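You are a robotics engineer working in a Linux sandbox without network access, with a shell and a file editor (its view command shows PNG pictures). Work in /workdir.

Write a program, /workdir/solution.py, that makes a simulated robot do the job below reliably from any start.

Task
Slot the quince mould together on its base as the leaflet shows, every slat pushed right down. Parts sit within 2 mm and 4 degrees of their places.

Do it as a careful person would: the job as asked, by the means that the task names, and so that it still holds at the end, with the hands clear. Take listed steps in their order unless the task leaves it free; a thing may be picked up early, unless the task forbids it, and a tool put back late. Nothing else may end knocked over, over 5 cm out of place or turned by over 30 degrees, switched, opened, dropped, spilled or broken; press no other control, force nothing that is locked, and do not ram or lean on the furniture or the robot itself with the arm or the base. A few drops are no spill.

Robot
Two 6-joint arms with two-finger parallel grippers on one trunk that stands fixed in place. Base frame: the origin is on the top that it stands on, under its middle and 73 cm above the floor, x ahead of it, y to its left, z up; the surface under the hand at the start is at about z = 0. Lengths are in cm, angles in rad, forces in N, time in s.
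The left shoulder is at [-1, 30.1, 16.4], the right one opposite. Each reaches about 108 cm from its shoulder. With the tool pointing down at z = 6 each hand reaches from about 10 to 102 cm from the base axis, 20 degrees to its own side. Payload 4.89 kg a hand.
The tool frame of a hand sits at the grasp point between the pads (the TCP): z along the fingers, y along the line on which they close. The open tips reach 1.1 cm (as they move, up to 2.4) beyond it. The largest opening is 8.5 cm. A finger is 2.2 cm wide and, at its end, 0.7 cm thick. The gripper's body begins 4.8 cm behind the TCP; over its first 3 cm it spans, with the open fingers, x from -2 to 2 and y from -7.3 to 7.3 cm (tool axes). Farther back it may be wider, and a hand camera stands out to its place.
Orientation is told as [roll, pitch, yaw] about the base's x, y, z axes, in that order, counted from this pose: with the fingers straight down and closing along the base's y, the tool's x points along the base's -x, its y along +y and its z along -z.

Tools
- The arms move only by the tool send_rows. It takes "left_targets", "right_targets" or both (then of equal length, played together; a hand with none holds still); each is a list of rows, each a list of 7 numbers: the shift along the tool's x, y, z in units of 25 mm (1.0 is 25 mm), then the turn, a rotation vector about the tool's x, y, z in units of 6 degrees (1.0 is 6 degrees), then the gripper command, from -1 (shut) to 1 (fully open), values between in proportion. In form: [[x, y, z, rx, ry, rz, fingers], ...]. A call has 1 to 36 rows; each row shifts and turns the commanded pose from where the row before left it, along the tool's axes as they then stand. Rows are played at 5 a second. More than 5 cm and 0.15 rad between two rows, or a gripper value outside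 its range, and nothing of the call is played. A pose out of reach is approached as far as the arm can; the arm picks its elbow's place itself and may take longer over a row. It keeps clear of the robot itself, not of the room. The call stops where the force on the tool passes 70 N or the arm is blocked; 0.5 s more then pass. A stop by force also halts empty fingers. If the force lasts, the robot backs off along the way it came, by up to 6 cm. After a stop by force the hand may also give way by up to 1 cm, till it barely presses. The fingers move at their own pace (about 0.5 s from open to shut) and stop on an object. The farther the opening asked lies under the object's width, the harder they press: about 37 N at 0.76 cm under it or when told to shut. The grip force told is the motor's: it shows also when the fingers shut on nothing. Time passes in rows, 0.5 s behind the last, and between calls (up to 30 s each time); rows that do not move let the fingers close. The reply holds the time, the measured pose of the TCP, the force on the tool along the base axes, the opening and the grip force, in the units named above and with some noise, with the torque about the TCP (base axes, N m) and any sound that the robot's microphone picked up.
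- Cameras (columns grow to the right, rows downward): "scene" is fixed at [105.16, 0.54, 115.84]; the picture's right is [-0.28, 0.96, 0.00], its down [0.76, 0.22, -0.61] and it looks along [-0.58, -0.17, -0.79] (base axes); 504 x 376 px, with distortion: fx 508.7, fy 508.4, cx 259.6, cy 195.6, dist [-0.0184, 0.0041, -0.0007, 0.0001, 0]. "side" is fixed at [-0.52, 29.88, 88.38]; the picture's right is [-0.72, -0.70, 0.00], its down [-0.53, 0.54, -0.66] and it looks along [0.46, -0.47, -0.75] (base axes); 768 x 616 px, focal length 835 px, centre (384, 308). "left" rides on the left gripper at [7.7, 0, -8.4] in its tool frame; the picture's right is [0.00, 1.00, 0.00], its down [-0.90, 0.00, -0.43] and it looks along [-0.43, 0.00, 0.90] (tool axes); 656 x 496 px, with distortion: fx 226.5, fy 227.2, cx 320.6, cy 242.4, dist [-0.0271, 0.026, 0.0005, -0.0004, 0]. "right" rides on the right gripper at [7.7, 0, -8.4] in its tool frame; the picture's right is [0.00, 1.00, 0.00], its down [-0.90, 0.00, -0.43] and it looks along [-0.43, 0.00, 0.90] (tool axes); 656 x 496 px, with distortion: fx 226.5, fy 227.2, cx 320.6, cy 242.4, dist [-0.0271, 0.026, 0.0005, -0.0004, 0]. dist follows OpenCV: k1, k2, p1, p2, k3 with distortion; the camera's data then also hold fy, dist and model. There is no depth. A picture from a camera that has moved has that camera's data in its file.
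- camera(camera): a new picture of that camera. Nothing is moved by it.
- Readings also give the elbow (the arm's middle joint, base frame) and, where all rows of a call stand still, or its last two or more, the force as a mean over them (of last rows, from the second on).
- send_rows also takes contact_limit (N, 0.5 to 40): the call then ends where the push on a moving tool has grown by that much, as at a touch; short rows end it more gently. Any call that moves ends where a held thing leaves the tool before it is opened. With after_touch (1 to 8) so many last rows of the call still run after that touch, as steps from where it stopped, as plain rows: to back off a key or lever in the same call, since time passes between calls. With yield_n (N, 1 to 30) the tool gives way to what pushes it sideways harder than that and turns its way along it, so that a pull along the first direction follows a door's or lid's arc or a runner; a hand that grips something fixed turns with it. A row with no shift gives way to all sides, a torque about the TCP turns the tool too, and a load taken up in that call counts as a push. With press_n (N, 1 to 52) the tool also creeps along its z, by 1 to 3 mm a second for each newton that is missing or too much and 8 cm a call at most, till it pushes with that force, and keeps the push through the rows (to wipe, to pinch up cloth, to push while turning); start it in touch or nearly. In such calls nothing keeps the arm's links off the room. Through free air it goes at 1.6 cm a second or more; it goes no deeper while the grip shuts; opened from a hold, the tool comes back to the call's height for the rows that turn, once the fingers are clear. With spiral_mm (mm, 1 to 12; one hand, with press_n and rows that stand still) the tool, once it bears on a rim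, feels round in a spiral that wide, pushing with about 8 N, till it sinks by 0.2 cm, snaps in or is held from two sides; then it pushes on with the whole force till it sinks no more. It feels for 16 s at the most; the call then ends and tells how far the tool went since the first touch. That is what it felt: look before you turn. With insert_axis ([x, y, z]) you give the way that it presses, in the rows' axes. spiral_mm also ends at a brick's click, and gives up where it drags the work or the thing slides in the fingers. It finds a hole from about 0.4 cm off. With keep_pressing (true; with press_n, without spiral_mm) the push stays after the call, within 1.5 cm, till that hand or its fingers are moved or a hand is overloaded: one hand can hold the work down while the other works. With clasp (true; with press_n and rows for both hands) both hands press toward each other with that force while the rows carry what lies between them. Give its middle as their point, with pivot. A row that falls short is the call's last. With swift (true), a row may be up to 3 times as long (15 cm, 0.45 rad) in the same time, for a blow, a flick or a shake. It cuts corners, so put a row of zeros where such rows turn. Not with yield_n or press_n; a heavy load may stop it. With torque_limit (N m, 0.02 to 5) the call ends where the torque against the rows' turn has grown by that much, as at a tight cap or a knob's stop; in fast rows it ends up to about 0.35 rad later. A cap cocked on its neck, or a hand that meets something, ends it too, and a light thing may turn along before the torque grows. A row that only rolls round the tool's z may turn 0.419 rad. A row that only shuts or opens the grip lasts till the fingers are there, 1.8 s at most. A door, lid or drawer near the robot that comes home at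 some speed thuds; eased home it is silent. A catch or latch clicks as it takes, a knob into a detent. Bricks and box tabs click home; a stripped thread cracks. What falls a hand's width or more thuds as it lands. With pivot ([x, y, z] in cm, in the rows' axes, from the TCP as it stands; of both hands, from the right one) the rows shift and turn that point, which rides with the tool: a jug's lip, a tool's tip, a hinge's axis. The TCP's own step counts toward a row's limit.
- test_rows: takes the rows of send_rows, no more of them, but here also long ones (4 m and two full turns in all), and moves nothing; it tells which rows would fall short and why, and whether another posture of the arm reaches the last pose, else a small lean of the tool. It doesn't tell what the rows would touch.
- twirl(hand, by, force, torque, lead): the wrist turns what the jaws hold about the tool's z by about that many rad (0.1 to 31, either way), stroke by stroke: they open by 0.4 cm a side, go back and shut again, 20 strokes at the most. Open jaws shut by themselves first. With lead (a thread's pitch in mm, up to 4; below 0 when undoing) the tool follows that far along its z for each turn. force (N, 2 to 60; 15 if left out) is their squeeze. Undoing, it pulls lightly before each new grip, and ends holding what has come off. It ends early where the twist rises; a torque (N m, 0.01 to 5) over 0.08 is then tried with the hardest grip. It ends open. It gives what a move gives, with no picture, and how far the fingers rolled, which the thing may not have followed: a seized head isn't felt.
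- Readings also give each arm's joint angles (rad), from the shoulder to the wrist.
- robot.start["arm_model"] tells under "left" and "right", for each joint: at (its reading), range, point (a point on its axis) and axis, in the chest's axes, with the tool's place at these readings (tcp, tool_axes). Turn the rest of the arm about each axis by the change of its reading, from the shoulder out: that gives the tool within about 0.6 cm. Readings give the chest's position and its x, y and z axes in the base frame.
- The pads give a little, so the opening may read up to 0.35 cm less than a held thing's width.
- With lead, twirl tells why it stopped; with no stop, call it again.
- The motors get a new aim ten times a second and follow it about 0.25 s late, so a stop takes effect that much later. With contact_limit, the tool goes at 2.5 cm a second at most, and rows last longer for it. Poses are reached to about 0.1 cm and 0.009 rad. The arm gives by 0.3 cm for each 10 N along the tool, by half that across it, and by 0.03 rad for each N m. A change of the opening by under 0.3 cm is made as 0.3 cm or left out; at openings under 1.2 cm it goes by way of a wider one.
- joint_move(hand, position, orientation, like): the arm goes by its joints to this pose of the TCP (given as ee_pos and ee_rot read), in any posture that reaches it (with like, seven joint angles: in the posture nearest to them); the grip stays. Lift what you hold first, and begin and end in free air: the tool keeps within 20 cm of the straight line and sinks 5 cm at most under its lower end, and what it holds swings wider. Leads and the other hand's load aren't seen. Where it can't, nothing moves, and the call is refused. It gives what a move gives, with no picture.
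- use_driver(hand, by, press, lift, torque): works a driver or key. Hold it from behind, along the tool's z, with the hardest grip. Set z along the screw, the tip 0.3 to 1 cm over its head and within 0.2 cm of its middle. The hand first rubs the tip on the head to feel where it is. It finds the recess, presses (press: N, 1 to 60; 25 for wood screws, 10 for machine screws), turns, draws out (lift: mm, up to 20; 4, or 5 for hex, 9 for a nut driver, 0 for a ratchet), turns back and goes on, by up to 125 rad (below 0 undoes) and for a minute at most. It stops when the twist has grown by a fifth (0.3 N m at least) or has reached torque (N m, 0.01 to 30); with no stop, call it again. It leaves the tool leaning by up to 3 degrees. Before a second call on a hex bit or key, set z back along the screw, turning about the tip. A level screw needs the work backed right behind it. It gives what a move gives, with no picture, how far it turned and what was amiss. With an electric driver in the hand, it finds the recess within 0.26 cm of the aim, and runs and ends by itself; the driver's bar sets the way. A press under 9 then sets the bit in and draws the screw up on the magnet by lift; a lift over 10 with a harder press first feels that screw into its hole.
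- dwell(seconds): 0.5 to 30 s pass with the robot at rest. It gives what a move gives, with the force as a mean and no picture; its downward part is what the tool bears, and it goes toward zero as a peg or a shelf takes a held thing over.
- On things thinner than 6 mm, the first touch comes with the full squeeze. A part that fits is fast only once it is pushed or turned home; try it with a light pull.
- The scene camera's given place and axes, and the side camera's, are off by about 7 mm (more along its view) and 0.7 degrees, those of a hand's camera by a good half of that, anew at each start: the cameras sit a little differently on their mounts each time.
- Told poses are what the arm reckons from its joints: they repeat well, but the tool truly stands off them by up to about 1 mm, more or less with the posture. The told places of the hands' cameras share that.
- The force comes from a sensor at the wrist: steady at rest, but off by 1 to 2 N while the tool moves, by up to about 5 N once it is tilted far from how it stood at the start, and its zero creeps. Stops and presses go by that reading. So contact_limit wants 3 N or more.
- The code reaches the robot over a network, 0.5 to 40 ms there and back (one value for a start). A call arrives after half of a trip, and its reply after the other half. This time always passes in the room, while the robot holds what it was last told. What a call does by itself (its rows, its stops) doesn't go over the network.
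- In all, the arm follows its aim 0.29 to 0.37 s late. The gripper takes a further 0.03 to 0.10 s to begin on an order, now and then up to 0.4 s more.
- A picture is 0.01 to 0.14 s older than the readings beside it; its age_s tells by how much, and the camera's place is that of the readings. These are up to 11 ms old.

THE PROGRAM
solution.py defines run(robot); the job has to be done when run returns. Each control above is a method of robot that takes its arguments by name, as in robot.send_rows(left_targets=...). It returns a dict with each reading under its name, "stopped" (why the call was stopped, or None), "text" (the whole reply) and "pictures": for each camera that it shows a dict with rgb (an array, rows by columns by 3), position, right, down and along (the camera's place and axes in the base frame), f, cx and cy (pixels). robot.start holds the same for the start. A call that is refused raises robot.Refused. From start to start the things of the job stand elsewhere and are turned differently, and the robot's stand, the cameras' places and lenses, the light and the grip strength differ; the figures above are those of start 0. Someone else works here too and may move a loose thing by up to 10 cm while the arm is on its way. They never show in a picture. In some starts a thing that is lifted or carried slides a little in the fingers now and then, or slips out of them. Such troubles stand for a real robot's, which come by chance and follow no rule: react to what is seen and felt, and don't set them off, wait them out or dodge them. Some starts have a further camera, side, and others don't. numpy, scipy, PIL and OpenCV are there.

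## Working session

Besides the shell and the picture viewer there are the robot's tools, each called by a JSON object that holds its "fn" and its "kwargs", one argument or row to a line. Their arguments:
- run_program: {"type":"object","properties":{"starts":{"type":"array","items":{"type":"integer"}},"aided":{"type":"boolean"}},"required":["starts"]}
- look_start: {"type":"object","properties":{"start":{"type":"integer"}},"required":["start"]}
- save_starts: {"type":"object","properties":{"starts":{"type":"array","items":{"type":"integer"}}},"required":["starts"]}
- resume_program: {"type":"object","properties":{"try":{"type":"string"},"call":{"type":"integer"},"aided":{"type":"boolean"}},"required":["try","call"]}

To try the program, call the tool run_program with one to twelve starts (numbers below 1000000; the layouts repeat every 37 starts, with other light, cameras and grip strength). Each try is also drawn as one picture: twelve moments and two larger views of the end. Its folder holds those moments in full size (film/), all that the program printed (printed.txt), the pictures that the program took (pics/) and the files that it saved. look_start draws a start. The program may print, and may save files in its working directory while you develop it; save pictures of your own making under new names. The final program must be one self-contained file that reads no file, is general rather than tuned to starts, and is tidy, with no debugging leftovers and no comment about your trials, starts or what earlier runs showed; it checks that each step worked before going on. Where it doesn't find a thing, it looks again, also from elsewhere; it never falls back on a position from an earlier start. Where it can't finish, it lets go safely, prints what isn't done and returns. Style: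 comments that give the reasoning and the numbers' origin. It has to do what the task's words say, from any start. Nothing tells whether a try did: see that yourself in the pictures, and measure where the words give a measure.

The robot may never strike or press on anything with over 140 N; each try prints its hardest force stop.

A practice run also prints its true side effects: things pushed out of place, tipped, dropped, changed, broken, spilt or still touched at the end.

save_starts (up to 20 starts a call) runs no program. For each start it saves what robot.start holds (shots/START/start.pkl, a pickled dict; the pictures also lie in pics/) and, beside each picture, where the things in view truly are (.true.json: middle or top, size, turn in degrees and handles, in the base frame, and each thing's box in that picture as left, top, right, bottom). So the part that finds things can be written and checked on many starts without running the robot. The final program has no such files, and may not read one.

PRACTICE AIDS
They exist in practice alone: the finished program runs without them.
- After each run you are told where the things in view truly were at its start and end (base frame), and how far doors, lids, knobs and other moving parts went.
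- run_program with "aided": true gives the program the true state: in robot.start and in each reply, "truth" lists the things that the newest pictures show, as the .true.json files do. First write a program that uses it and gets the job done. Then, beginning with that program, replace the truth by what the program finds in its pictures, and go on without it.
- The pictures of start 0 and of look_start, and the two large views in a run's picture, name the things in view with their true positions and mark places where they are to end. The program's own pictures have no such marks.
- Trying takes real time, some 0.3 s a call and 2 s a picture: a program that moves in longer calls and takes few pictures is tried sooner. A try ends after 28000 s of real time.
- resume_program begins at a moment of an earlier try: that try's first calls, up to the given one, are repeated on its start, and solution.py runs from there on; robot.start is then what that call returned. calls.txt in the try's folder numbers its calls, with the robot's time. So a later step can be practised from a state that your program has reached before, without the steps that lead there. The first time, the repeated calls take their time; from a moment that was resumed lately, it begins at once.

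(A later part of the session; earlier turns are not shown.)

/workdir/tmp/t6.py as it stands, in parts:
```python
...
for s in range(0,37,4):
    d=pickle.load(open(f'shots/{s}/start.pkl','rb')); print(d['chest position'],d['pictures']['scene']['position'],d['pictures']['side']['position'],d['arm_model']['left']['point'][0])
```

```bash
cd /workdir; mkdir -p src; cat > src/a_geom.py <<'E'
"""Slot the quince mould together."""
import cv2
import numpy as np
from numpy.linalg import inv, norm
from scipy.ndimage import gaussian_filter1d
from scipy.optimize import least_squares
from scipy.spatial.transform import Rotation

BASE_HALF = (13.0, 8.5)
BASE_TOP = 2.6
GROOVE_DEPTH = 0.7
GROOVE_PITCH = 5.6
PLAY = 0.06
HOLDER_TOP = 1.8
HOLDER_FLOOR = 0.8
HOLDER_PITCH = 4.8
THICK, THIN = 1.0, 0.6
BEVEL = 0.25
NOTCHES = ((-9.3, THICK), (-3.1, THIN), (3.1, THIN), (9.3, THICK))

FLIP = np.diag([-1.0, 1.0, -1.0])
MOUNT = np.array([[0, 0.9023, 0.4311, -7.7],
                  [1, 0, 0, 0],
                  [0, 0.4311, -0.9023, 8.4],
                  [0, 0, 0, 1]])
MAX_OPENING = 8.5


class Trouble(Exception):
    """A step has failed in a way that the program cannot mend."""


def pose(shift=(0, 0, 0), turn=(0, 0, 0)):
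    T = np.eye(4)
    T[:3, :3] = Rotation.from_rotvec(turn).as_matrix()
    T[:3, 3] = shift
    return T


def at(x=0.0, y=0.0, z=0.0, yaw=0.0):
    return pose((x, y, z), (0, 0, yaw))


def pitched(angle):
    return pose(turn=(0, angle, 0))


def apply(T, points):
    return np.asarray(points, float) @ T[:3, :3].T + T[:3, 3]


def twist(T):
    return np.r_[T[:3, 3], Rotation.from_matrix(T[:3, :3]).as_rotvec()]


def yaw_of(T):
    return np.arctan2(T[1, 0], T[0, 0])


def wrap(angle, period=2 * np.pi):
    return (angle + period / 2) % period - period / 2


def levelled(T, z=None):
    return at(T[0, 3], T[1, 3], T[2, 3] if z is None else z, yaw_of(T))


def facing(T, yaw=0.0):
    """T or T turned half round, whichever points nearer to the given yaw."""
    return T if abs(wrap(yaw_of(T) - yaw)) <= np.pi / 2 else T @ at(yaw=np.pi)


# ------------------------------------------------------------------ edge models
ANY, DARKER, LINE, RIM = range(4)


def edge(a, b, out, kind, step=0.3, trim=0.2):
    a, b = np.array(a, float), np.array(b, float)
    length = norm(b - a)
    along = (b - a) / length
    s = np.linspace(trim, length - trim, max(3, int(length / step)))
    return np.hstack([a + s[:, None] * along, np.tile(np.r_[along, out, kind], (len(s), 1))])


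def rectangle(y, hx, hy, kind, inward=False):
    k = -1 if inward else 1
    sides = []
    for s in (-1, 1):
        sides.append(edge((-hx, y + s * hy, 0), (hx, y + s * hy, 0), (0, s * k, 0), kind))
        sides.append(edge((s * hx, y - hy, 0), (s * hx, y + hy, 0), (s * k, 0, 0), kind, step=0.2))
    return np.vstack(sides)


def flowers():
    petal, arc = np.meshgrid(np.arange(6) * np.pi / 3, np.linspace(-1.5, 1.5, 7))
    ray = lambda a: np.stack([np.cos(a), np.sin(a), 0 * a], -1).reshape(-1, 3)
    out = ray(petal + arc)
    ring = np.hstack([0.98 * ray(petal) + 0.445 * out, np.cross((0, 0, 1), out), out,
                      np.full((len(out), 1), LINE)])
    return np.vstack([ring + np.r_[x, y, np.zeros(8)] for x in (-6.125, 0, 6.125) for y in (-2.71, 2.71)])


def moved(edges, T):
    R = T[:3, :3]
    return np.hstack([apply(T, edges[:, :3]), edges[:, 3:6] @ R.T, edges[:, 6:9] @ R.T, edges[:, 9:]])


class Part:
    def __init__(self, name, is_rail, thickness, slot, place):
        self.name, self.is_rail, self.thickness = name, is_rail, thickness
        self.length, self.height = (23.0, 5.2) if is_rail else (15.0, 4.5)
        self.slot = at(y=slot * HOLDER_PITCH, z=HOLDER_FLOOR - HOLDER_TOP + self.height)
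        self.place = place
        self.where = "holder"

    def box(self, T):
        return T @ at(z=-self.height / 2), np.array([self.length, self.thickness, self.height]) / 2

    def top_edges(self, eye):
        """Edges of the top face, as seen from the point eye (part frame)."""
        h, end = self.thickness / 2, self.length / 2
        cuts, bevel = [-end], 0.0
        if self.is_rail:
            bevel = BEVEL
            for x, width in NOTCHES:
                cuts += [x - width / 2 - PLAY, x + width / 2 + PLAY]
        cuts.append(end)
        edges = []
        for a, b in zip(cuts[::2], cuts[1::2]):
            for s, x in ((-1, a), (1, b)):
                edges.append(edge((a + bevel, s * h, 0), (b - bevel, s * h, 0), (0, s, 0), ANY, trim=0.1))
                bevel_seen = s * (eye[0] - x) + eye[2] > 0
                x, z = (x, -bevel) if bevel_seen else (x - s * bevel, 0)
                kind = ANY if abs(x) > end - 0.5 else DARKER
                edges.append(edge((x, -h, z), (x, h, z), (s, 0, 0), kind, step=0.12, trim=0.13))
        return np.vstack(edges)


class Board:
    """The base or a holder: a flat block with grooves. Its frame is in the middle of its top."""

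    def __init__(self, name, half, top, marks):
        self.name, self.half, self.top = name, half, top
        self.edges = np.vstack([rectangle(0, *half, RIM)] + marks)
        self.pose = None


def make_base():
    grooves = [rectangle(k * GROOVE_PITCH, 11.5 + PLAY, t / 2 + PLAY, DARKER, inward=True)
               for k, t in ((-1, THICK), (0, THIN), (1, THICK))]
    return Board("base", BASE_HALF, BASE_TOP, grooves + [flowers()])


# ------------------------------------------------------------------ pictures
def hidden(points, eye, boxes, margin):
    """Which points lie behind one of the boxes (pose, half size), seen from eye."""
    behind = np.zeros(len(points), bool)
    for T, half in boxes:
        to_box = inv(T)
        start = apply(to_box, eye)
        ray = apply(to_box, points) - start
        ray[np.abs(ray) < 1e-9] = 1e-9
        a, b = (-half - margin - start) / ray, (half + margin - start) / ray
        enter, leave = np.minimum(a, b).max(1), np.maximum(a, b).min(1)
        behind |= (enter < leave) & (leave > 0) & (enter < 1 - (0.4 + 2 * margin) / norm(ray, axis=1))
    return behind


class View:
    """One picture with its camera."""

    def __init__(self, picture, eye_error=np.eye(4), opening=None):
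        self.rgb = picture["rgb"].astype(np.float32)
        self.told = np.eye(4)
        axes = np.stack([picture["right"], picture["down"], picture["along"]], 1)
        self.told[:3, :3] = Rotation.from_matrix(axes).as_matrix()
        self.told[:3, 3] = picture["position"]
        self.camera = self.told @ eye_error
        self.hand = self.told @ inv(MOUNT)
        self.focal = np.array([picture["f"], picture.get("fy", picture["f"])])
        self.centre = np.array([picture["cx"], picture["cy"]])
        self.dist = picture.get("dist", np.zeros(5))
        self.boxes = [] if opening is None else self.gripper_boxes(opening)

    @property
    def eye(self):
        return self.camera[:3, 3]

    def gripper_boxes(self, opening):
        boxes = [(self.hand @ at(z=9.0), np.array([3.4, 3.8, 3.3]))]
        tip = 2.4 - 1.3 * (opening / MAX_OPENING) ** 2
        for s in (-1, 1):
            y = s * opening / 2
            boxes.append((self.hand @ at(0, y + s * 0.8, 2.5 - tip), np.array([1.1, 0.7, 2.5])))
            boxes.append((self.hand @ at(0, y + s * 2.6, 6.6 - tip), np.array([1.9, 2.4, 2.9])))
        return boxes

    def project(self, points):
        q = (points - self.eye) @ self.camera[:3, :3]
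        depth = np.maximum(q[..., 2], 1e-3)
        x, y = q[..., 0] / depth, q[..., 1] / depth
        r = x * x + y * y
        k1, k2, p1, p2, k3 = self.dist
        gain = 1 + np.minimum(r, 4) * (k1 + np.minimum(r, 4) * (k2 + np.minimum(r, 4) * k3))
        bent = np.stack([x * gain + 2 * p1 * x * y + p2 * (r + 2 * x * x),
                         y * gain + p1 * (r + 2 * y * y) + 2 * p2 * x * y], -1)
        return np.clip(bent * self.focal + self.centre, -1e4, 1e4)

    def sees(self, points, boxes=(), margin=0.1):
        uv = self.project(points)
        size = np.array(self.rgb.shape[1::-1])
        inside = ((uv > 4) & (uv < size - 5)).all(1)
        return inside & ~hidden(points, self.eye, self.boxes + list(boxes), margin)

    def sample(self, uv):
        uv = uv.astype(np.float32)
        return cv2.remap(self.rgb, uv[..., 0], uv[..., 1], cv2.INTER_LINEAR, borderMode=cv2.BORDER_REPLICATE)

    def find_edges(self, edges, reach):
        """Search across each model edge point, reach pixels either way."""
        uv = self.project(edges[:, :3])
        along = self.project(edges[:, :3] + 0.01 * edges[:, 3:6]) - uv
        along /= norm(along, axis=1, keepdims=True) + 1e-12
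        across = np.stack([-along[:, 1], along[:, 0]], 1)
        outward = self.project(edges[:, :3] + 0.01 * edges[:, 6:9]) - uv
        across *= np.sign(np.sum(across * outward, 1, keepdims=True))
        step, pad = 0.25, 8
        s = step * np.arange(-round(reach / step) - pad, round(reach / step) + pad + 1)
        line = uv[:, None] + s[:, None] * across[:, None]
        colour = sum(self.sample(line + k * along[:, None]) for k in (-0.8, 0, 0.8)) / 3
        slope = gaussian_filter1d(colour, 0.6 / step, axis=1, order=1) / step
        bend = gaussian_filter1d(colour.mean(2), 0.6 / step, axis=1, order=2) / step ** 2
        change = norm(slope, axis=2) / np.sqrt(3)
        rim = np.maximum(2 * (slope[..., 1] - slope[..., 0]), 0.5 * change)
        strength = np.choose(edges[:, 9:].astype(int), [change, -slope.mean(2), bend, rim])
        strength = strength / (colour.mean(2) + 25)
        a, b, c = strength[:, pad - 1:-pad - 1], strength[:, pad:-pad], strength[:, pad + 1:-pad + 1]
        peaks = np.where((b >= a) & (b > c), b, 0) * (1 - 0.5 * (s[pad:-pad] / reach) ** 2)
        pick = np.arange(len(uv)), peaks.argmax(1)
        a, b, c = a[pick], b[pick], c[pick]
        found = (peaks[pick] > 0) & (b > 0.025)
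        offset = s[pick[1] + pad] + step * np.where(found, (a - c) / (2 * (a - 2 * b + c) - 1e-9), 0)
        return uv + offset[:, None] * across, across, found

    def fit(self, edges, start, spread, boxes=(), reaches=(6, 3, 1.5, 1.5), margin=0.1):
        """Pose near start that lays the model's edges on the picture's.

        Returns the pose and the share and number of visible edge points that were found within 0.8 px.
        """
        spread = np.maximum(np.asarray(spread, float), 1e-5)
        x = np.zeros(6)
        placed = lambda x: start @ pose(x[:3], x[3:])
        for reach in reaches:
            world = moved(edges, placed(x))
            seen = self.sees(world[:, :3], [(placed(x) @ T, half) for T, half in boxes], margin)
            if seen.sum() < 20:
                return start, 0.0, 0
            target, across, found = self.find_edges(world[seen], reach)
            points = edges[seen, :3]
            miss = lambda x: np.sum((self.project(apply(placed(x), points)) - target) * across, 1)
            for _ in range(5):
                r = miss(x)
                J = np.stack([(miss(x + 1e-4 * e) - r) / 1e-4 for e in np.eye(6)], 1)
                w = found / (1 + (r / (0.25 * reach)) ** 2)
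                x = x - np.linalg.solve(J.T @ (J * w[:, None]) + np.diag(spread ** -2.0),
                                        J.T @ (w * r) + x / spread ** 2)
        good = found & (np.abs(miss(x)) < 0.8)
        return placed(x), good.mean(), int(good.sum())

    def plan(self, z, cell=0.33):
        """The picture redrawn on the plane at height z: grid points, colours and what is in sight."""
        reach = 1.3 * (self.eye[2] - z)
        xs, ys = (np.arange(c - reach, c + reach, cell) for c in self.eye[:2])
        grid = np.stack(np.meshgrid(xs, ys, [z]), -1)[:, :, 0]
        seen = self.sees(grid.reshape(-1, 3), margin=0.3).reshape(grid.shape[:2])
        return grid, self.sample(self.project(grid)), seen

    def wood_blocks(self, half, z, count=5, cell=0.33):
        """The likeliest poses of a wooden rectangle of that size on the cloth."""
        grid, colour, seen = self.plan(z, cell)
        redness = np.log((colour[..., 0] + 8) / (colour[..., 1] + 8))
        cloth = np.percentile(redness[seen], 15)
        wood = np.where(seen, np.clip((redness - cloth - 0.2) / 0.08, -1, 1), 0).astype(np.float32)
        n = int((np.hypot(*half) + 3) / cell)
        u, v = np.meshgrid(*[np.arange(-n, n + 1) * cell] * 2)
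        best, best_yaw = np.full(wood.shape, -9.0), np.zeros(wood.shape)
        for yaw in np.radians(np.arange(-90, 90, 2.5)):
            c, s = np.cos(yaw), np.sin(yaw)
            out = np.maximum(np.abs(c * u + s * v) - half[0], np.abs(c * v - s * u) - half[1])
            inner, band, ring = out < 0, (out < 0) & (out > -1.5), (out >= 0) & (out < 1.5)
            kernel = inner / inner.sum() + band / band.sum() - ring / ring.sum()
            score = cv2.filter2D(wood, -1, kernel.astype(np.float32), borderType=cv2.BORDER_CONSTANT)
            best_yaw[score > best] = yaw
            best = np.maximum(best, score)
        poses = []
        for _ in range(count):
            k = np.unravel_index(best.argmax(), best.shape)
            if best[k] < 1.2:
                break
            poses.append(at(*grid[k][:2], z, best_yaw[k]))
            best[norm(grid - grid[k], axis=2) < 2.5] = -9
        return poses

E
cat > dbg.py <<'E'
import sys, pickle, numpy as np, cv2
sys.path.insert(0,'/workdir/src')
np.set_printoptions(precision=3,suppress=True,linewidth=200)
def overlay(view,edges,boxes=(),sc=2,margin=0.1,im=None,col=(255,0,0)):
    if im is None: im=cv2.resize(view.rgb.astype(np.uint8),None,fx=sc,fy=sc,interpolation=cv2.INTER_CUBIC)
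    uv=view.project(edges[:,:3]); s=view.sees(edges[:,:3],boxes,margin)
    for p,k in zip(uv,s):
        cv2.circle(im,(int(round((p[0]+.5)*sc-.5)),int(round((p[1]+.5)*sc-.5))),1 if sc>1 else 0,col if k else (0,0,255),-1)
    return im
def save(fn,im): cv2.imwrite(fn,np.ascontiguousarray(im[...,::-1]))
E
cat > tmp/t7.py <<'E'
sys=__import__('sys'); sys.path.insert(0,'.')
from dbg import *
from a_geom import *
import time
S=pickle.load(open('runs/005_start0/shots.pkl','rb'))
S4=pickle.load(open('runs/004_start0/shots.pkl','rb'))
E=pose([-0.1178,0.1862,0.2327],[0.0039,0.0135,-0.0029])
ims=[]
for p,o in[(S4[6],8.5),(S[32],3.0),(S[35],1.0),(S4[20],0)]:
    v=View(p,E if p['cam']=='left' else np.eye(4),o); g,c,seen=v.plan(0,0.1)
    uv=v.project(g[~seen]).astype(int); im=p['rgb'].copy(); k=(uv>=0).all(1)&(uv<[656,496]).all(1); im[uv[k,1],uv[k,0]]=(255,0,0); ims.append(im)
save('tmp/a.png',np.vstack([np.hstack(ims[:2]),np.hstack(ims[2:])]))
base=make_base()
v=View(S4[0],E,8.5); t=time.time()
for T in v.wood_blocks(base.half,2.6):
    F,q,n=v.fit(base.edges,T,[2,2,.2,.01,.01,.2],reaches=(10,6,3,1.5,1.5)); print(twist(T),twist(F),q,n,time.time()-t)
import a_geom
rail=Part('r',True,1.0,0,None)
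for bv in[0.2,0.25,0.3,0.35]:
  a_geom.BEVEL=bv
  for i in[33,34,35]:
    v=View(S[i],E,1.0 if i>33 else 3); T=v.hand@at(0,0,0.45); ed=rail.top_edges(apply(inv(T),v.eye))
    F,q,n=v.fit(ed,T,[1,1,1,0,.1,.1],margin=0.0); print(bv,i,twist(inv(v.hand)@F),twist(F),q,n)
E
python3 tmp/t7.py
```

```text
[35.065 -8.732  2.6    0.     0.    -1.527] [35.061 -8.938  2.723 -0.002  0.002 -1.523] 0.9944547134935305 1076 0.43683552742004395
[35.065 -6.092  2.6    0.     0.    -1.527] [34.972 -7.156  2.67   0.    -0.004 -1.522] 0.6210720887245841 672 0.5072202682495117
[ 35.065 -13.352   2.6     0.      0.     -1.571] [ 35.321 -14.128   2.587   0.022   0.017  -1.52 ] 0.5646950092421442 611 0.5780861377716064
[ 35.065 -15.992   2.6     0.      0.     -1.571] [ 35.397 -16.078   2.71   -0.005  -0.013  -1.524] 0.5523632993512512 596 0.649235725402832
[33.085 17.668  2.6    0.     0.     0.   ] [32.78  17.565  1.022  0.001  0.012 -0.001] 0.4584103512014787 496 0.7198574542999268
0.2 33 [-0.143  0.004  0.378  0.    -0.002 -0.003] [32.616 11.626  6.035  0.004 -0.004 -0.002] 0.8870967741935484 110
0.2 34 [-0.138  0.005  0.374 -0.    -0.001 -0.003] [32.511 11.583  6.021  0.002 -0.004 -0.001] 0.8387096774193549 104
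0.2 35 [-0.143  0.011  0.389 -0.    -0.004 -0.003] [32.584  0.086 22.49  -0.007  0.004 -0.002] 0.7967479674796748 98
0.25 33 [-0.143  0.004  0.425  0.    -0.002 -0.003] [32.616 11.625  6.082  0.004 -0.004 -0.002] 0.8666666666666667 104
0.25 34 [-0.141  0.002  0.423 -0.    -0.002 -0.003] [32.507 11.58   6.07   0.002 -0.005 -0.001] 0.8166666666666667 98
0.25 35 [-0.138  0.012  0.423 -0.    -0.001 -0.003] [32.589  0.088 22.524 -0.007  0.007 -0.001] 0.7833333333333333 94
0.3 33 [-0.06   0.005  0.389  0.    -0.007 -0.003] [32.698 11.626  6.047  0.004 -0.009 -0.002] 0.8583333333333333 103
0.3 34 [-0.066  0.004  0.405  0.    -0.004 -0.003] [32.582 11.582  6.052  0.002 -0.007 -0.001] 0.8 96
0.3 35 [-0.139  0.015  0.472 -0.    -0.001 -0.003] [32.59   0.091 22.573 -0.007  0.007 -0.001] 0.775 93
0.35 33 [-0.044  0.004  0.411  0.    -0.011 -0.003] [32.715 11.625  6.069  0.004 -0.013 -0.002] 0.864406779661017 102
0.35 34 [-0.07   0.001  0.451 -0.    -0.005 -0.003] [32.579 11.579  6.098  0.002 -0.008 -0.002] 0.7796610169491526 92
0.35 35 [-0.05   0.012  0.428 -0.    -0.007 -0.003] [32.677  0.087 22.529 -0.007  0.001 -0.001] 0.7542372881355932 89
```

View /workdir/tmp/a.png

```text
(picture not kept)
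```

```bash
cd /workdir; ls; ls src; sed -i 's/boxes.append((self.hand @ at(0, y + s \* 2.6, 6.6 - tip), np.array(\[1.9, 2.4, 2.9\])))/boxes.append((self.hand @ at(0, y + s * 2.3, 7.2 - tip), np.array([1.7, 2.0, 2.6])))/' src/a_geom.py
cat > tmp/t8.py <<'E'
sys=__import__('sys'); sys.path.insert(0,'.')
from dbg import *
from a_geom import *
S=pickle.load(open('runs/005_start0/shots.pkl','rb'))
E=pose([-0.1178,0.1862,0.2327],[0.0039,0.0135,-0.0029])
rail=Part('r',True,1.0,0,None); ims=[]
for i in[33,35]:
    v=View(S[i],E,1.0 if i>33 else 3); T=v.hand@at(0,0,0.45); ed=rail.top_edges(apply(inv(T),v.eye))
    F,q,n=v.fit(ed,T,[1,1,1,0,.1,.1],margin=0.0); w=moved(ed,F)
    ims.append(overlay(v,w,sc=3,margin=0)[:1300,800:1130])
    k=abs(ed[:,6])>0.5; t,a,f=v.find_edges(w[k],3); r=np.sum((t-v.project(w[k,:3]))*a,1)
    for x in np.unique(ed[k,0]): m=ed[k,0]==x; print(i,round(x,2),ed[k][m][0,2],np.median(r[m]).round(2),f[m].mean(),v.sees(w[k][m,:3],margin=0).mean())
save('tmp/a.png',np.hstack(ims))
E
python3 tmp/t8.py
```

```text
dbg.py
lib0.py
mont.py
pics
runs
shots
solution.py
src
start0
tmp
vis0.py
a_geom.py
33 -11.5 -0.25 -0.62 0.0 0.0
33 -9.86 -0.25 0.12 1.0 1.0
33 -8.74 -0.25 0.93 1.0 1.0
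33 -3.46 -0.25 0.99 1.0 1.0
33 -2.74 -0.25 0.05 1.0 1.0
33 2.49 0.0 0.28 1.0 1.0
33 3.46 -0.25 0.19 1.0 1.0
33 8.49 0.0 1.7 0.25 0.0
33 9.86 -0.25 0.0 0.25 0.0
33 11.25 0.0 -0.25 0.0 0.0
35 -11.5 -0.25 0.25 0.0 0.0
35 -9.86 -0.25 0.13 1.0 1.0
35 -8.74 -0.25 0.91 0.875 1.0
35 -3.46 -0.25 0.92 1.0 1.0
35 -2.74 -0.25 0.07 1.0 1.0
35 2.49 0.0 0.45 1.0 1.0
35 3.46 -0.25 0.21 1.0 1.0
35 8.49 0.0 1.0 0.0 0.0
35 9.86 -0.25 0.12 0.25 0.0
35 11.25 0.0 -0.25 0.25 0.0
```

View /workdir/tmp/a.png

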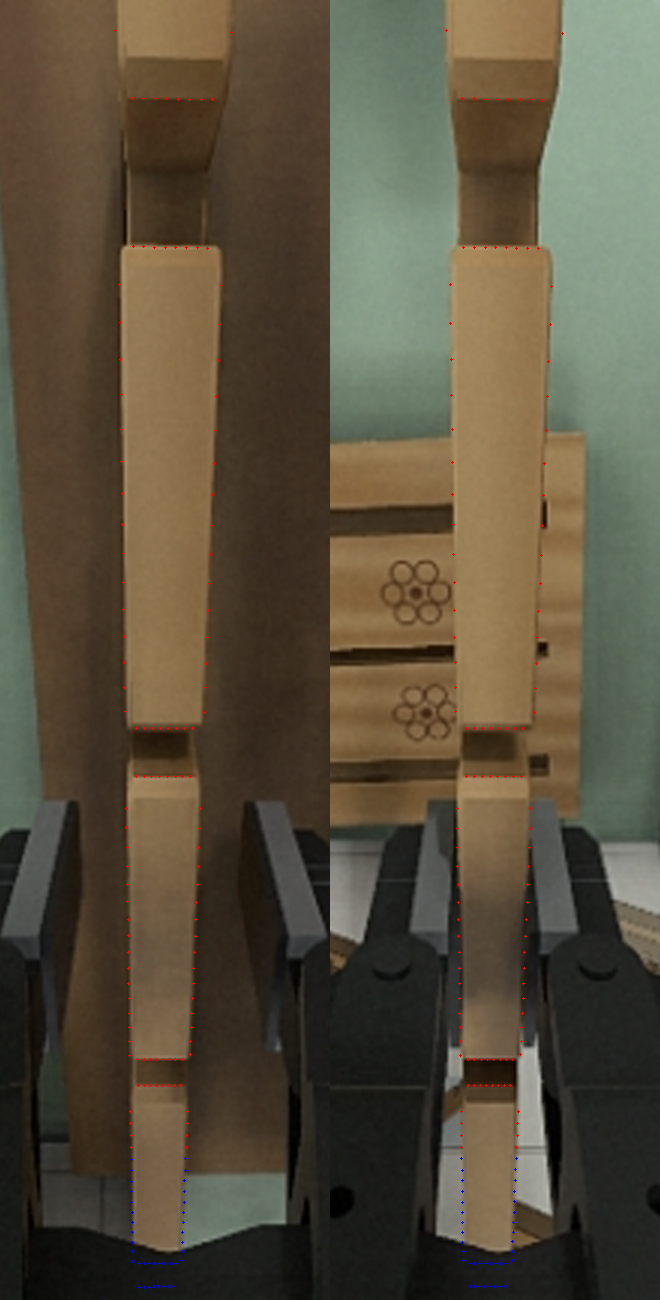

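```bash
cd /workdir; python3 - <<'E'
s=open('src/a_geom.py').read()
s=s.replace("self.hand @ at(z=9.0), np.array([3.4, 3.8, 3.3])","self.hand @ at(z=9.4), np.array([3.4, 3.8, 3.3])")
s=s.replace("cuts += [x - width / 2 - PLAY, x + width / 2 + PLAY]","cuts += [x - width / 2 - NOTCH_PLAY, x + width / 2 + NOTCH_PLAY]").replace("BEVEL = 0.25","BEVEL = 0.25\nNOTCH_PLAY = 0.045")
open('src/a_geom.py','w').write(s)
E
cat > src/b_arm.py <<'E'

# ------------------------------------------------------------------ the arms
class Arm:
    def __init__(self, robot, side):
        self.robot, self.side = robot, side
        self.reply = robot.start
        self.opening = MAX_OPENING
        self.bias = np.zeros(3)
        self.eye_error = np.eye(4)
        self.aim = self.measured()

    def read(self, name):
        return np.array(self.reply[f"{self.side}_{name}"], float)

    def measured(self):
        T = np.eye(4)
        T[:3, :3] = Rotation.from_euler("xyz", self.read("ee_rot")).as_matrix()
        T[:3, 3] = self.read("ee_pos") + self.bias
        return T

    def rows_to(self, goal, step, turn):
        shift, spin = goal[:3, 3] - self.aim[:3, 3], twist(inv(self.aim) @ goal)[3:]
        n = max(1, int(np.ceil(max(norm(shift) / step, norm(spin) / turn))))
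        rows, R = [], self.aim[:3, :3]
        for _ in range(n):
            rows.append(np.r_[FLIP @ R.T @ shift / n / 2.5, FLIP @ spin / n / np.radians(6)])
            R = R @ Rotation.from_rotvec(spin / n).as_matrix()
        self.aim = goal.copy()
        return rows

    def move(self, *goals, opening=None, step=4.0, turn=0.13, rest=0, **limits):
        """Go through the goals in straight lines. Returns False if the move was stopped."""
        if opening is not None:
            self.opening = opening
        rows = [row for goal in goals for row in self.rows_to(goal, step, turn)] + [np.zeros(6)] * rest
        rows = [[*map(float, row), 2 * self.opening / MAX_OPENING - 1] for row in rows]
        for k in range(0, len(rows), 36):
            self.reply = self.robot.send_rows(**{f"{self.side}_targets": rows[k:k + 36]}, **limits)
            if self.reply["stopped"]:
                log("STOP", self.side, self.reply["stopped"])  # DBG
                self.aim = self.measured()
                return False
            if "sound" in self.reply["text"] or "heard" in self.reply["text"]: log("SOUND", self.reply["text"])  # DBG
        return True

    def rise(self, z, **how):
        if self.aim[2, 3] < z:
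            return self.move(at(z=z - self.aim[2, 3]) @ self.aim, **how)
        return True

    def travel(self, goal, z, **how):
        """Up to height z, across, and down to the goal."""
        over = lambda T: at(z=max(0.0, z - T[2, 3])) @ T
        stops = [T for T, end in ((over(self.aim), self.aim), (over(goal), goal)) if T[2, 3] > end[2, 3] + 0.01]
        return self.move(*stops, goal, **how)

    def set_fingers(self, opening):
        self.move(opening=opening, rest=3)
        return float(self.read("grip_width"))

    def load(self):
        """Force and torque on the hand at rest."""
        self.move(rest=3)
        return np.r_[self.read("wrist_force"), self.read("ft_torque")]

    def look(self, free=True):
        picture = self.robot.camera(camera=self.side)["pictures"][self.side]
        view = View(picture, self.eye_error, float(self.read("grip_width")))
        view.no = shot(self, picture)  # DBG
        self.bias += 0.5 * (view.hand[:3, 3] - self.measured()[:3, 3])
        if free:
            error = twist(inv(self.aim) @ view.hand)
            self.aim = self.aim @ pose(0.25 * error[:3], 0.25 * error[3:])
        return view

E
cat > src/c_task.py <<'E'

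# ------------------------------------------------------------------ the job
CARRY_Z = 14.5
SURVEY_Z = 30.0
TIP = 2.4


class Job:
    def __init__(self, robot):
        self.left, self.right = Arm(robot, "left"), Arm(robot, "right")
        rail_z, slat_z = 5.2 - GROOVE_DEPTH, 4.5
        self.rails = [Part("middle rail", True, THIN, 0, at(z=rail_z)),
                      Part("side rail", True, THICK, -1, at(y=-GROOVE_PITCH, z=rail_z)),
                      Part("side rail", True, THICK, 1, at(y=GROOVE_PITCH, z=rail_z))]
        self.slats = [Part("thin slat" if t == THIN else "end slat", False, t, slot, at(x, 0, slat_z, np.pi / 2))
                      for slot, (x, t) in ((0.5, NOTCHES[1]), (-0.5, NOTCHES[2]), (1.5, NOTCHES[0]), (-1.5, NOTCHES[3]))]
        self.base = make_base()
        self.rail_holder = self.make_holder("rail holder", (12.7, 7.2), self.rails)
        self.slat_holder = self.make_holder("slat holder", (8.7, 9.6), self.slats)
        self.held = None

    @staticmethod
    def make_holder(name, half, parts):
        slots = [rectangle(p.slot[1, 3], p.length / 2 + PLAY, p.thickness / 2 + PLAY, DARKER, inward=True) for p in parts]
        holder = Board(name, half, HOLDER_TOP, slots)
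        for p in parts:
            p.holder = holder
        return holder

    def standing_on(self, board):
        parts = self.rails + self.slats
        if board is self.base:
            return [(p, p.place) for p in parts if p.where == "base"]
        return [(p, p.slot) for p in parts if p.where == "holder" and p.holder is board]

    # -------------------------------------------------------------- finding things
    def fit_board(self, view, board, start, spread, reaches):
        standing = self.standing_on(board)
        edges = [board.edges]
        if board is not self.base:
            edges += [moved(p.top_edges(apply(inv(start @ T), view.eye)), T) for p, T in standing]
        return view.fit(np.vstack(edges), start, spread, [p.box(T) for p, T in standing], reaches)

    def spot(self, view, board, loose=False):
        """The board's pose in this view, or None."""
        spread = [1, 1, 0.4, 0.015, 0.015, 0.1] if loose else [1, 1, 0.1, 0.004, 0.004, 0.1]
        if board.pose is not None:
            for reaches in ((3, 2, 1.5, 1.5), (10, 6, 3, 1.5, 1.5)):
                T, share, count = self.fit_board(view, board, board.pose, spread, reaches)
                log(" spot", view.no, board.name, fmt(T), round(share, 2), count)  # DBG
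                if share > 0.72 and count > 100:
                    board.pose = levelled(T, board.top)
                    return T
        fits = []
        for start in view.wood_blocks(board.half, board.top):
            if board.pose is not None:
                start = facing(start, yaw_of(board.pose))
            start = levelled(self.fit_board(view, board, start, spread, (12, 8, 5))[0], board.top)
            fits.append(self.fit_board(view, board, start, spread, (6, 3, 1.5, 1.5)))
            log(" search", view.no, board.name, fmt(fits[-1][0]), round(fits[-1][1], 2), fits[-1][2])  # DBG
        fits = [f for f in fits if f[1] > 0.72 and f[2] > 100]
        if not fits:
            return None
        T = max(fits, key=lambda f: f[1])[0]
        board.pose = levelled(T, board.top)
        return T

    def survey(self, arm, board, loose=False):
        """Look for the board from high up, from several places."""
        side = 1 if arm is self.left else -1
        x, y = (30, 0) if board is self.base else (30, 22 * side)
        if board.pose is not None:
            x, y = board.pose[:2, 3]
        for dx, dy, yaw in ((0, 0, 0), (-6, 12 * side, 0.5), (-6, -12 * side, -0.5), (4, 22 * side, 0)):
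            arm.travel(at(min(x, 34) + dx, y + dy, SURVEY_Z, yaw), SURVEY_Z, rest=1)
            if self.spot(self.look(arm), board, loose) is not None:
                return
        raise Trouble(f"the {board.name} was not found")

    def look(self, arm, free=True):
        view = arm.look(free)
        if self.held is not None:
            view.boxes.append(self.held.box(view.hand @ self.held.grasp))
        return view

    def calibrate(self, arm):
        for _ in range(3):
            self.survey(arm, self.base, loose=True)
            seen = []
            for yaw, dy in ((-1.3, 0), (0, 5), (0, -5), (1.3, 0)):
                arm.move(at(*self.base.pose[:2, 3], CARRY_Z, yaw) @ at(3, dy), rest=1)
                view = arm.look()
                T = self.spot(view, self.base, loose=True)
                if T is not None:
                    seen.append((view.told, inv(view.camera) @ self.fit_board(view, self.base, T, [1, 1, 1, 0.1, 0.1, 0.1], (1.5, 1.5))[0]))
            if len(seen) < 4:
                continue

            def miss(x):
                to_base = inv(self.base.pose @ at(*x[6:]))
                each = [twist(to_base @ told @ pose(x[:3], x[3:6]) @ T) / np.repeat([0.02, 0.0015], 3) for told, T in seen]
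                return np.r_[np.concatenate(each), x[:3] / 0.4, x[3:6] / 0.01, x[8] / 0.02]
            found = least_squares(miss, np.zeros(10), x_scale="jac")
            log("calib", arm.side, found.x, found.fun[:24].round(1))  # DBG
            if np.abs(found.fun).max() < 5:
                arm.eye_error = pose(found.x[:3], found.x[3:6])
                self.base.pose = levelled(self.base.pose @ at(*found.x[6:]), BASE_TOP)
                return
        raise Trouble(f"the {arm.side} hand's camera could not be calibrated")

    def fit_part(self, view, part, start, spread, reaches=(6, 3, 1.5, 1.5)):
        return view.fit(part.top_edges(apply(inv(start), view.eye)), start, spread, reaches=reaches, margin=0.0)

    def see_grasp(self, arm, part, free=True):
        view = arm.look(free)
        T, share, count = self.fit_part(view, part, view.hand @ part.grasp, [1, 0.05, 0.1, 0, 0.01, 0.005])
        log(" grasp", view.no, fmt(inv(view.hand) @ T), round(share, 2), count, "w", arm.read("grip_width"))  # DBG
        if share < 0.5 or arm.read("grip_width") < 0.2:
            raise Trouble("part lost")
        part.grasp = inv(view.hand) @ T
        view.boxes.append(part.box(T))
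        return view

    # -------------------------------------------------------------- taking a part
    def take(self, arm, part):
        holder = part.holder
        grasp = at(0, 0, 0.7) if part.is_rail else at(-2.6, 0, 0.5)
        if holder.pose is None:
            self.survey(arm, holder)
        for _ in range(6):
            goal = facing(holder.pose @ part.slot) @ inv(grasp)
            arm.travel(at(z=5) @ goal, CARRY_Z, opening=part.thickness + 1.8, rest=1)
            view = arm.look()
            if self.spot(view, holder) is None:
                self.survey(arm, holder)
                continue
            T, share, count = self.fit_part(view, part, facing(holder.pose @ part.slot), [0.1, 0.1, 0.03, 0, 0, 0.01], (3, 2, 1.5))
            log(" part", view.no, fmt(T), round(share, 2), count)  # DBG
            before, goal = goal, levelled(T) @ inv(grasp)
            if share < 0.4 or norm(goal[:2, 3] - before[:2, 3]) > 1:
                continue
            arm.move(at(z=3.5) @ goal)
            if arm.move(goal, step=0.5, contact_limit=6):
                view = arm.look()
                T, share, count = self.fit_part(view, part, T, [0.1, 0.1, 0.03, 0, 0, 0.01], (4, 2, 1.5))
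                log(" part", view.no, fmt(inv(view.hand) @ T), round(share, 2), count)  # DBG
                if share > 0.5 and abs(arm.set_fingers(0) - part.thickness) < 0.2:
                    part.grasp, part.where, self.held = inv(view.hand) @ T, "hand", part
                    self.see_grasp(arm, part, free=False)
                    arm.move(at(z=1.6) @ arm.aim, step=0.4)
                    return
                arm.set_fingers(part.thickness + 1.8)
            arm.rise(CARRY_Z)
        raise Trouble(f"a {part.name} could not be taken")

    # -------------------------------------------------------------- setting a part
    def line_up(self, arm, part, wanted, point, tolerance):
        """Bring the held part to the pose wanted(base pose); point of it to within tolerance sideways."""
        arm.travel(at(z=3) @ wanted(self.base.pose) @ inv(part.grasp), CARRY_Z, rest=1)
        for attempt in range(14):
            view = self.see_grasp(arm, part)
            base = self.spot(view, self.base)
            if base is None:
                self.survey(arm, self.base)
                arm.travel(at(z=3) @ wanted(self.base.pose) @ inv(part.grasp), CARRY_Z, rest=1)
                continue
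            target = wanted(levelled(base))
            goal = target @ inv(part.grasp)
            error = apply(inv(target) @ view.hand @ part.grasp, point) - point
            turn = twist(inv(goal) @ view.hand)[3:]
            log(" err", error, turn)  # DBG
            if np.abs(turn).max() < 0.007:
                if (np.abs(error) < tolerance).all():
                    return target
                goal[:3, :3] = arm.aim[:3, :3]
                goal[:3, 3] = view.hand[:3, 3] - target[:3, :3] @ error
            if norm(error[:2]) > 1.5:
                arm.travel(at(z=3) @ goal, CARRY_Z, rest=1)
            else:
                arm.move(at(0.4, 0.4, 0.8) @ goal, goal, rest=1)
        raise Trouble(f"a {part.name} could not be lined up")

    def set_rail(self, arm, part):
        end = np.array([-part.length / 2, 0, -part.height])
        yaw = yaw_of(facing(self.base.pose))

        def wanted(base, height=0.4, inset=0.2, slope=0.04):
            seat = facing(base @ part.place, yaw)
            return seat @ pose(end + (inset, 0, GROOVE_DEPTH + height), (0, -slope, 0)) @ pose(-end)

        for attempt in range(4):
            self.line_up(arm, part, wanted, end, (0.1, 0.025, 0.1))
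            rest = arm.load()
            arm.move(at(z=-0.8) @ arm.aim, step=0.2)
            load = arm.load() - rest
            log("  in", load)  # DBG
            if load[2] > 1.5:
                arm.move(at(z=1.0) @ arm.aim, rest=1)
                continue
            along = arm.aim[:3, 0] * (1, 1, 0)
            arm.move(pose(-0.32 * along - (0, 0, 0.1)) @ arm.aim, step=0.2)
            log("  slid", arm.load() - rest)  # DBG
            corner = part.grasp @ pose(end)
            arm.move(arm.aim @ corner @ pitched(0.04) @ inv(corner), step=0.12)
            load = arm.load() - rest
            log("  level", load)  # DBG
            if load[2] > 1.5:
                arm.move(at(z=1.5) @ arm.aim, rest=1)
                continue
            arm.move(pose(0.06 * along - (0, 0, 0.6)) @ arm.aim, step=0.2)
            log("  pressed", arm.load() - rest, fmt(inv(self.base.pose) @ arm.measured() @ part.grasp))  # DBG
            self.see_grasp(arm, part, free=False)
            arm.move(at(z=0.35) @ arm.aim)
            log("  eased", arm.load() - rest)  # DBG
            return self.let_go(arm, part)
        raise Trouble(f"a {part.name} did not enter its groove")

    def set_slat(self, arm, part):
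        yaw = yaw_of(facing(self.base.pose @ part.place))
        wanted = lambda base: at(z=part.height + 0.5) @ facing(base @ part.place, yaw)
        for attempt in range(4):
            self.line_up(arm, part, wanted, np.array([0, 0, -part.height]), (0.06, 0.06, 0.15))
            rest = arm.load()
            for d in (2.5, 0.6, 1.0, 0.8, 0.5):
                arm.move(at(z=-d) @ arm.aim, step=0.3, contact_limit=15)
                log("  down", arm.load() - rest, fmt(inv(self.base.pose) @ arm.measured() @ part.grasp))  # DBG
            self.see_grasp(arm, part, free=False)
            arm.move(at(z=0.35) @ arm.aim)
            return self.let_go(arm, part)

    def let_go(self, arm, part):
        arm.set_fingers(part.thickness + 1.2)
        part.where, self.held = "base", None
        arm.move(at(z=4) @ arm.aim, step=1.5, rest=1)
        view = arm.look()
        base = self.spot(view, self.base)
        T, share, count = self.fit_part(view, part, self.base.pose @ part.place, [0.3, 0.3, 0.3, 0, 0.03, 0.03])
        log("PLACED", part.name, view.no, fmt(inv(self.base.pose @ part.place) @ T), round(share, 2), count, arm.reply["clock"])  # DBG

    def park(self, arm):
        arm.travel(at(28, 42 if arm is self.left else -52, SURVEY_Z), CARRY_Z + 6)

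    def run(self):
        for arm in (self.left, self.right):
            arm.rise(38, opening=0)
            arm.travel(at(28, 42 if arm is self.left else -52, SURVEY_Z), 38)
        self.calibrate(self.right)
        self.park(self.right)
        self.calibrate(self.left)
        for part in self.rails:
            self.take(self.left, part)
            self.set_rail(self.left, part)
        self.park(self.left)
        for part in self.slats:
            self.take(self.right, part)
            self.set_slat(self.right, part)
        self.park(self.right)


def run(robot):
    try:
        Job(robot).run()
    except Trouble as trouble:
        print("Not done:", trouble)
    finally:  # DBG
        dump()  # DBG
E
cat > src/z_debug.py <<'E'

import pickle
np.set_printoptions(precision=3, suppress=True, linewidth=200)
SHOTS = []
LOG = []
def log(*a): LOG.append(" ".join(str(x) for x in a))
def fmt(T):
    t = twist(T); return "(%.2f %.2f %.2f | %.1f %.1f %.1f)" % (*t[:3], *np.degrees(Rotation.from_matrix(T[:3, :3]).as_euler("xyz")))
def shot(arm, picture):
    p = {k: v for k, v in picture.items() if k != "rgb"}
    p["png"] = cv2.imencode(".png", picture["rgb"])[1]
    SHOTS.append((arm.side, p, arm.eye_error.copy(), float(arm.read("grip_width")), arm.reply["clock"]))
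    return len(SHOTS) - 1
def dump():
    pickle.dump(SHOTS, open("shots.pkl", "wb")); open("log.txt", "w").write("\n".join(LOG) + "\n")
E
cat > build.py <<'E'
import sys,glob,re
final=len(sys.argv)>1 and sys.argv[1]=='final'
s=''.join(open(f).read() for f in sorted(glob.glob('/workdir/src/[a-z]_*.py')) if not(final and 'z_debug' in f))
if final: s=''.join(l for l in s.splitlines(True) if not l.rstrip().endswith('# DBG'))
compile(s,'solution.py','exec'); open('/workdir/solution.py','w').write(s)
if not final: open('/workdir/tmp/devsol.py','w').write(s)
E
python3 build.py; df -h . | tail -1
```

```text
/dev/vda        252G  1.8G   80G   3% /
```

{"fn": "run_program", "kwargs": {
  "starts": [0]
}}

```text
start 0: the program ran to its end; ended at 291 s after 236 calls; force stops 0; side effects: none; picture: runs/007_start0/film.png
truly, at the start (base frame, cm): mould base middle [35.1, -8.9, 1.3], turned -87.0 degrees; side rail middle [32.6, 21.2, 3.4], turned 0.0 degrees; middle rail middle [32.6, 16.4, 3.4], turned 0.0 degrees; side rail middle [32.6, 11.6, 3.4], turned 0.0 degrees; end slat middle [34.3, -29.6, 3.1], turned 0.0 degrees; thin slat middle [34.4, -34.4, 3.1], turned 0.0 degrees; thin slat middle [34.4, -39.2, 3.1], turned 0.0 degrees; end slat middle [34.4, -44.0, 3.1], turned 0.0 degrees; mould leaflet middle [55.5, -10.0, 13.3], turned -90.0 degrees; rail holder middle [32.6, 16.4, 0.9], turned -90.0 degrees; slat holder middle [34.4, -36.8, 0.9], turned -90.0 degrees
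truly, at the end (base frame, cm): mould base middle [35.1, -8.9, 1.3], turned -87.0 degrees; side rail middle [40.8, -8.6, 4.5], turned -87.0 degrees; middle rail middle [35.2, -8.9, 4.5], turned -87.0 degrees; side rail middle [29.6, -9.2, 4.5], turned -87.0 degrees; end slat middle [34.8, 0.4, 4.9], turned 3.0 degrees; thin slat middle [35.0, -5.8, 4.9], turned 3.0 degrees; thin slat middle [35.3, -12.0, 4.9], turned 3.0 degrees; end slat middle [35.6, -18.2, 4.9], turned 3.0 degrees; slat holder middle [34.4, -36.8, 0.9], turned -90.0 degrees; rail holder middle [32.6, 16.4, 0.9], turned -90.0 degrees
```

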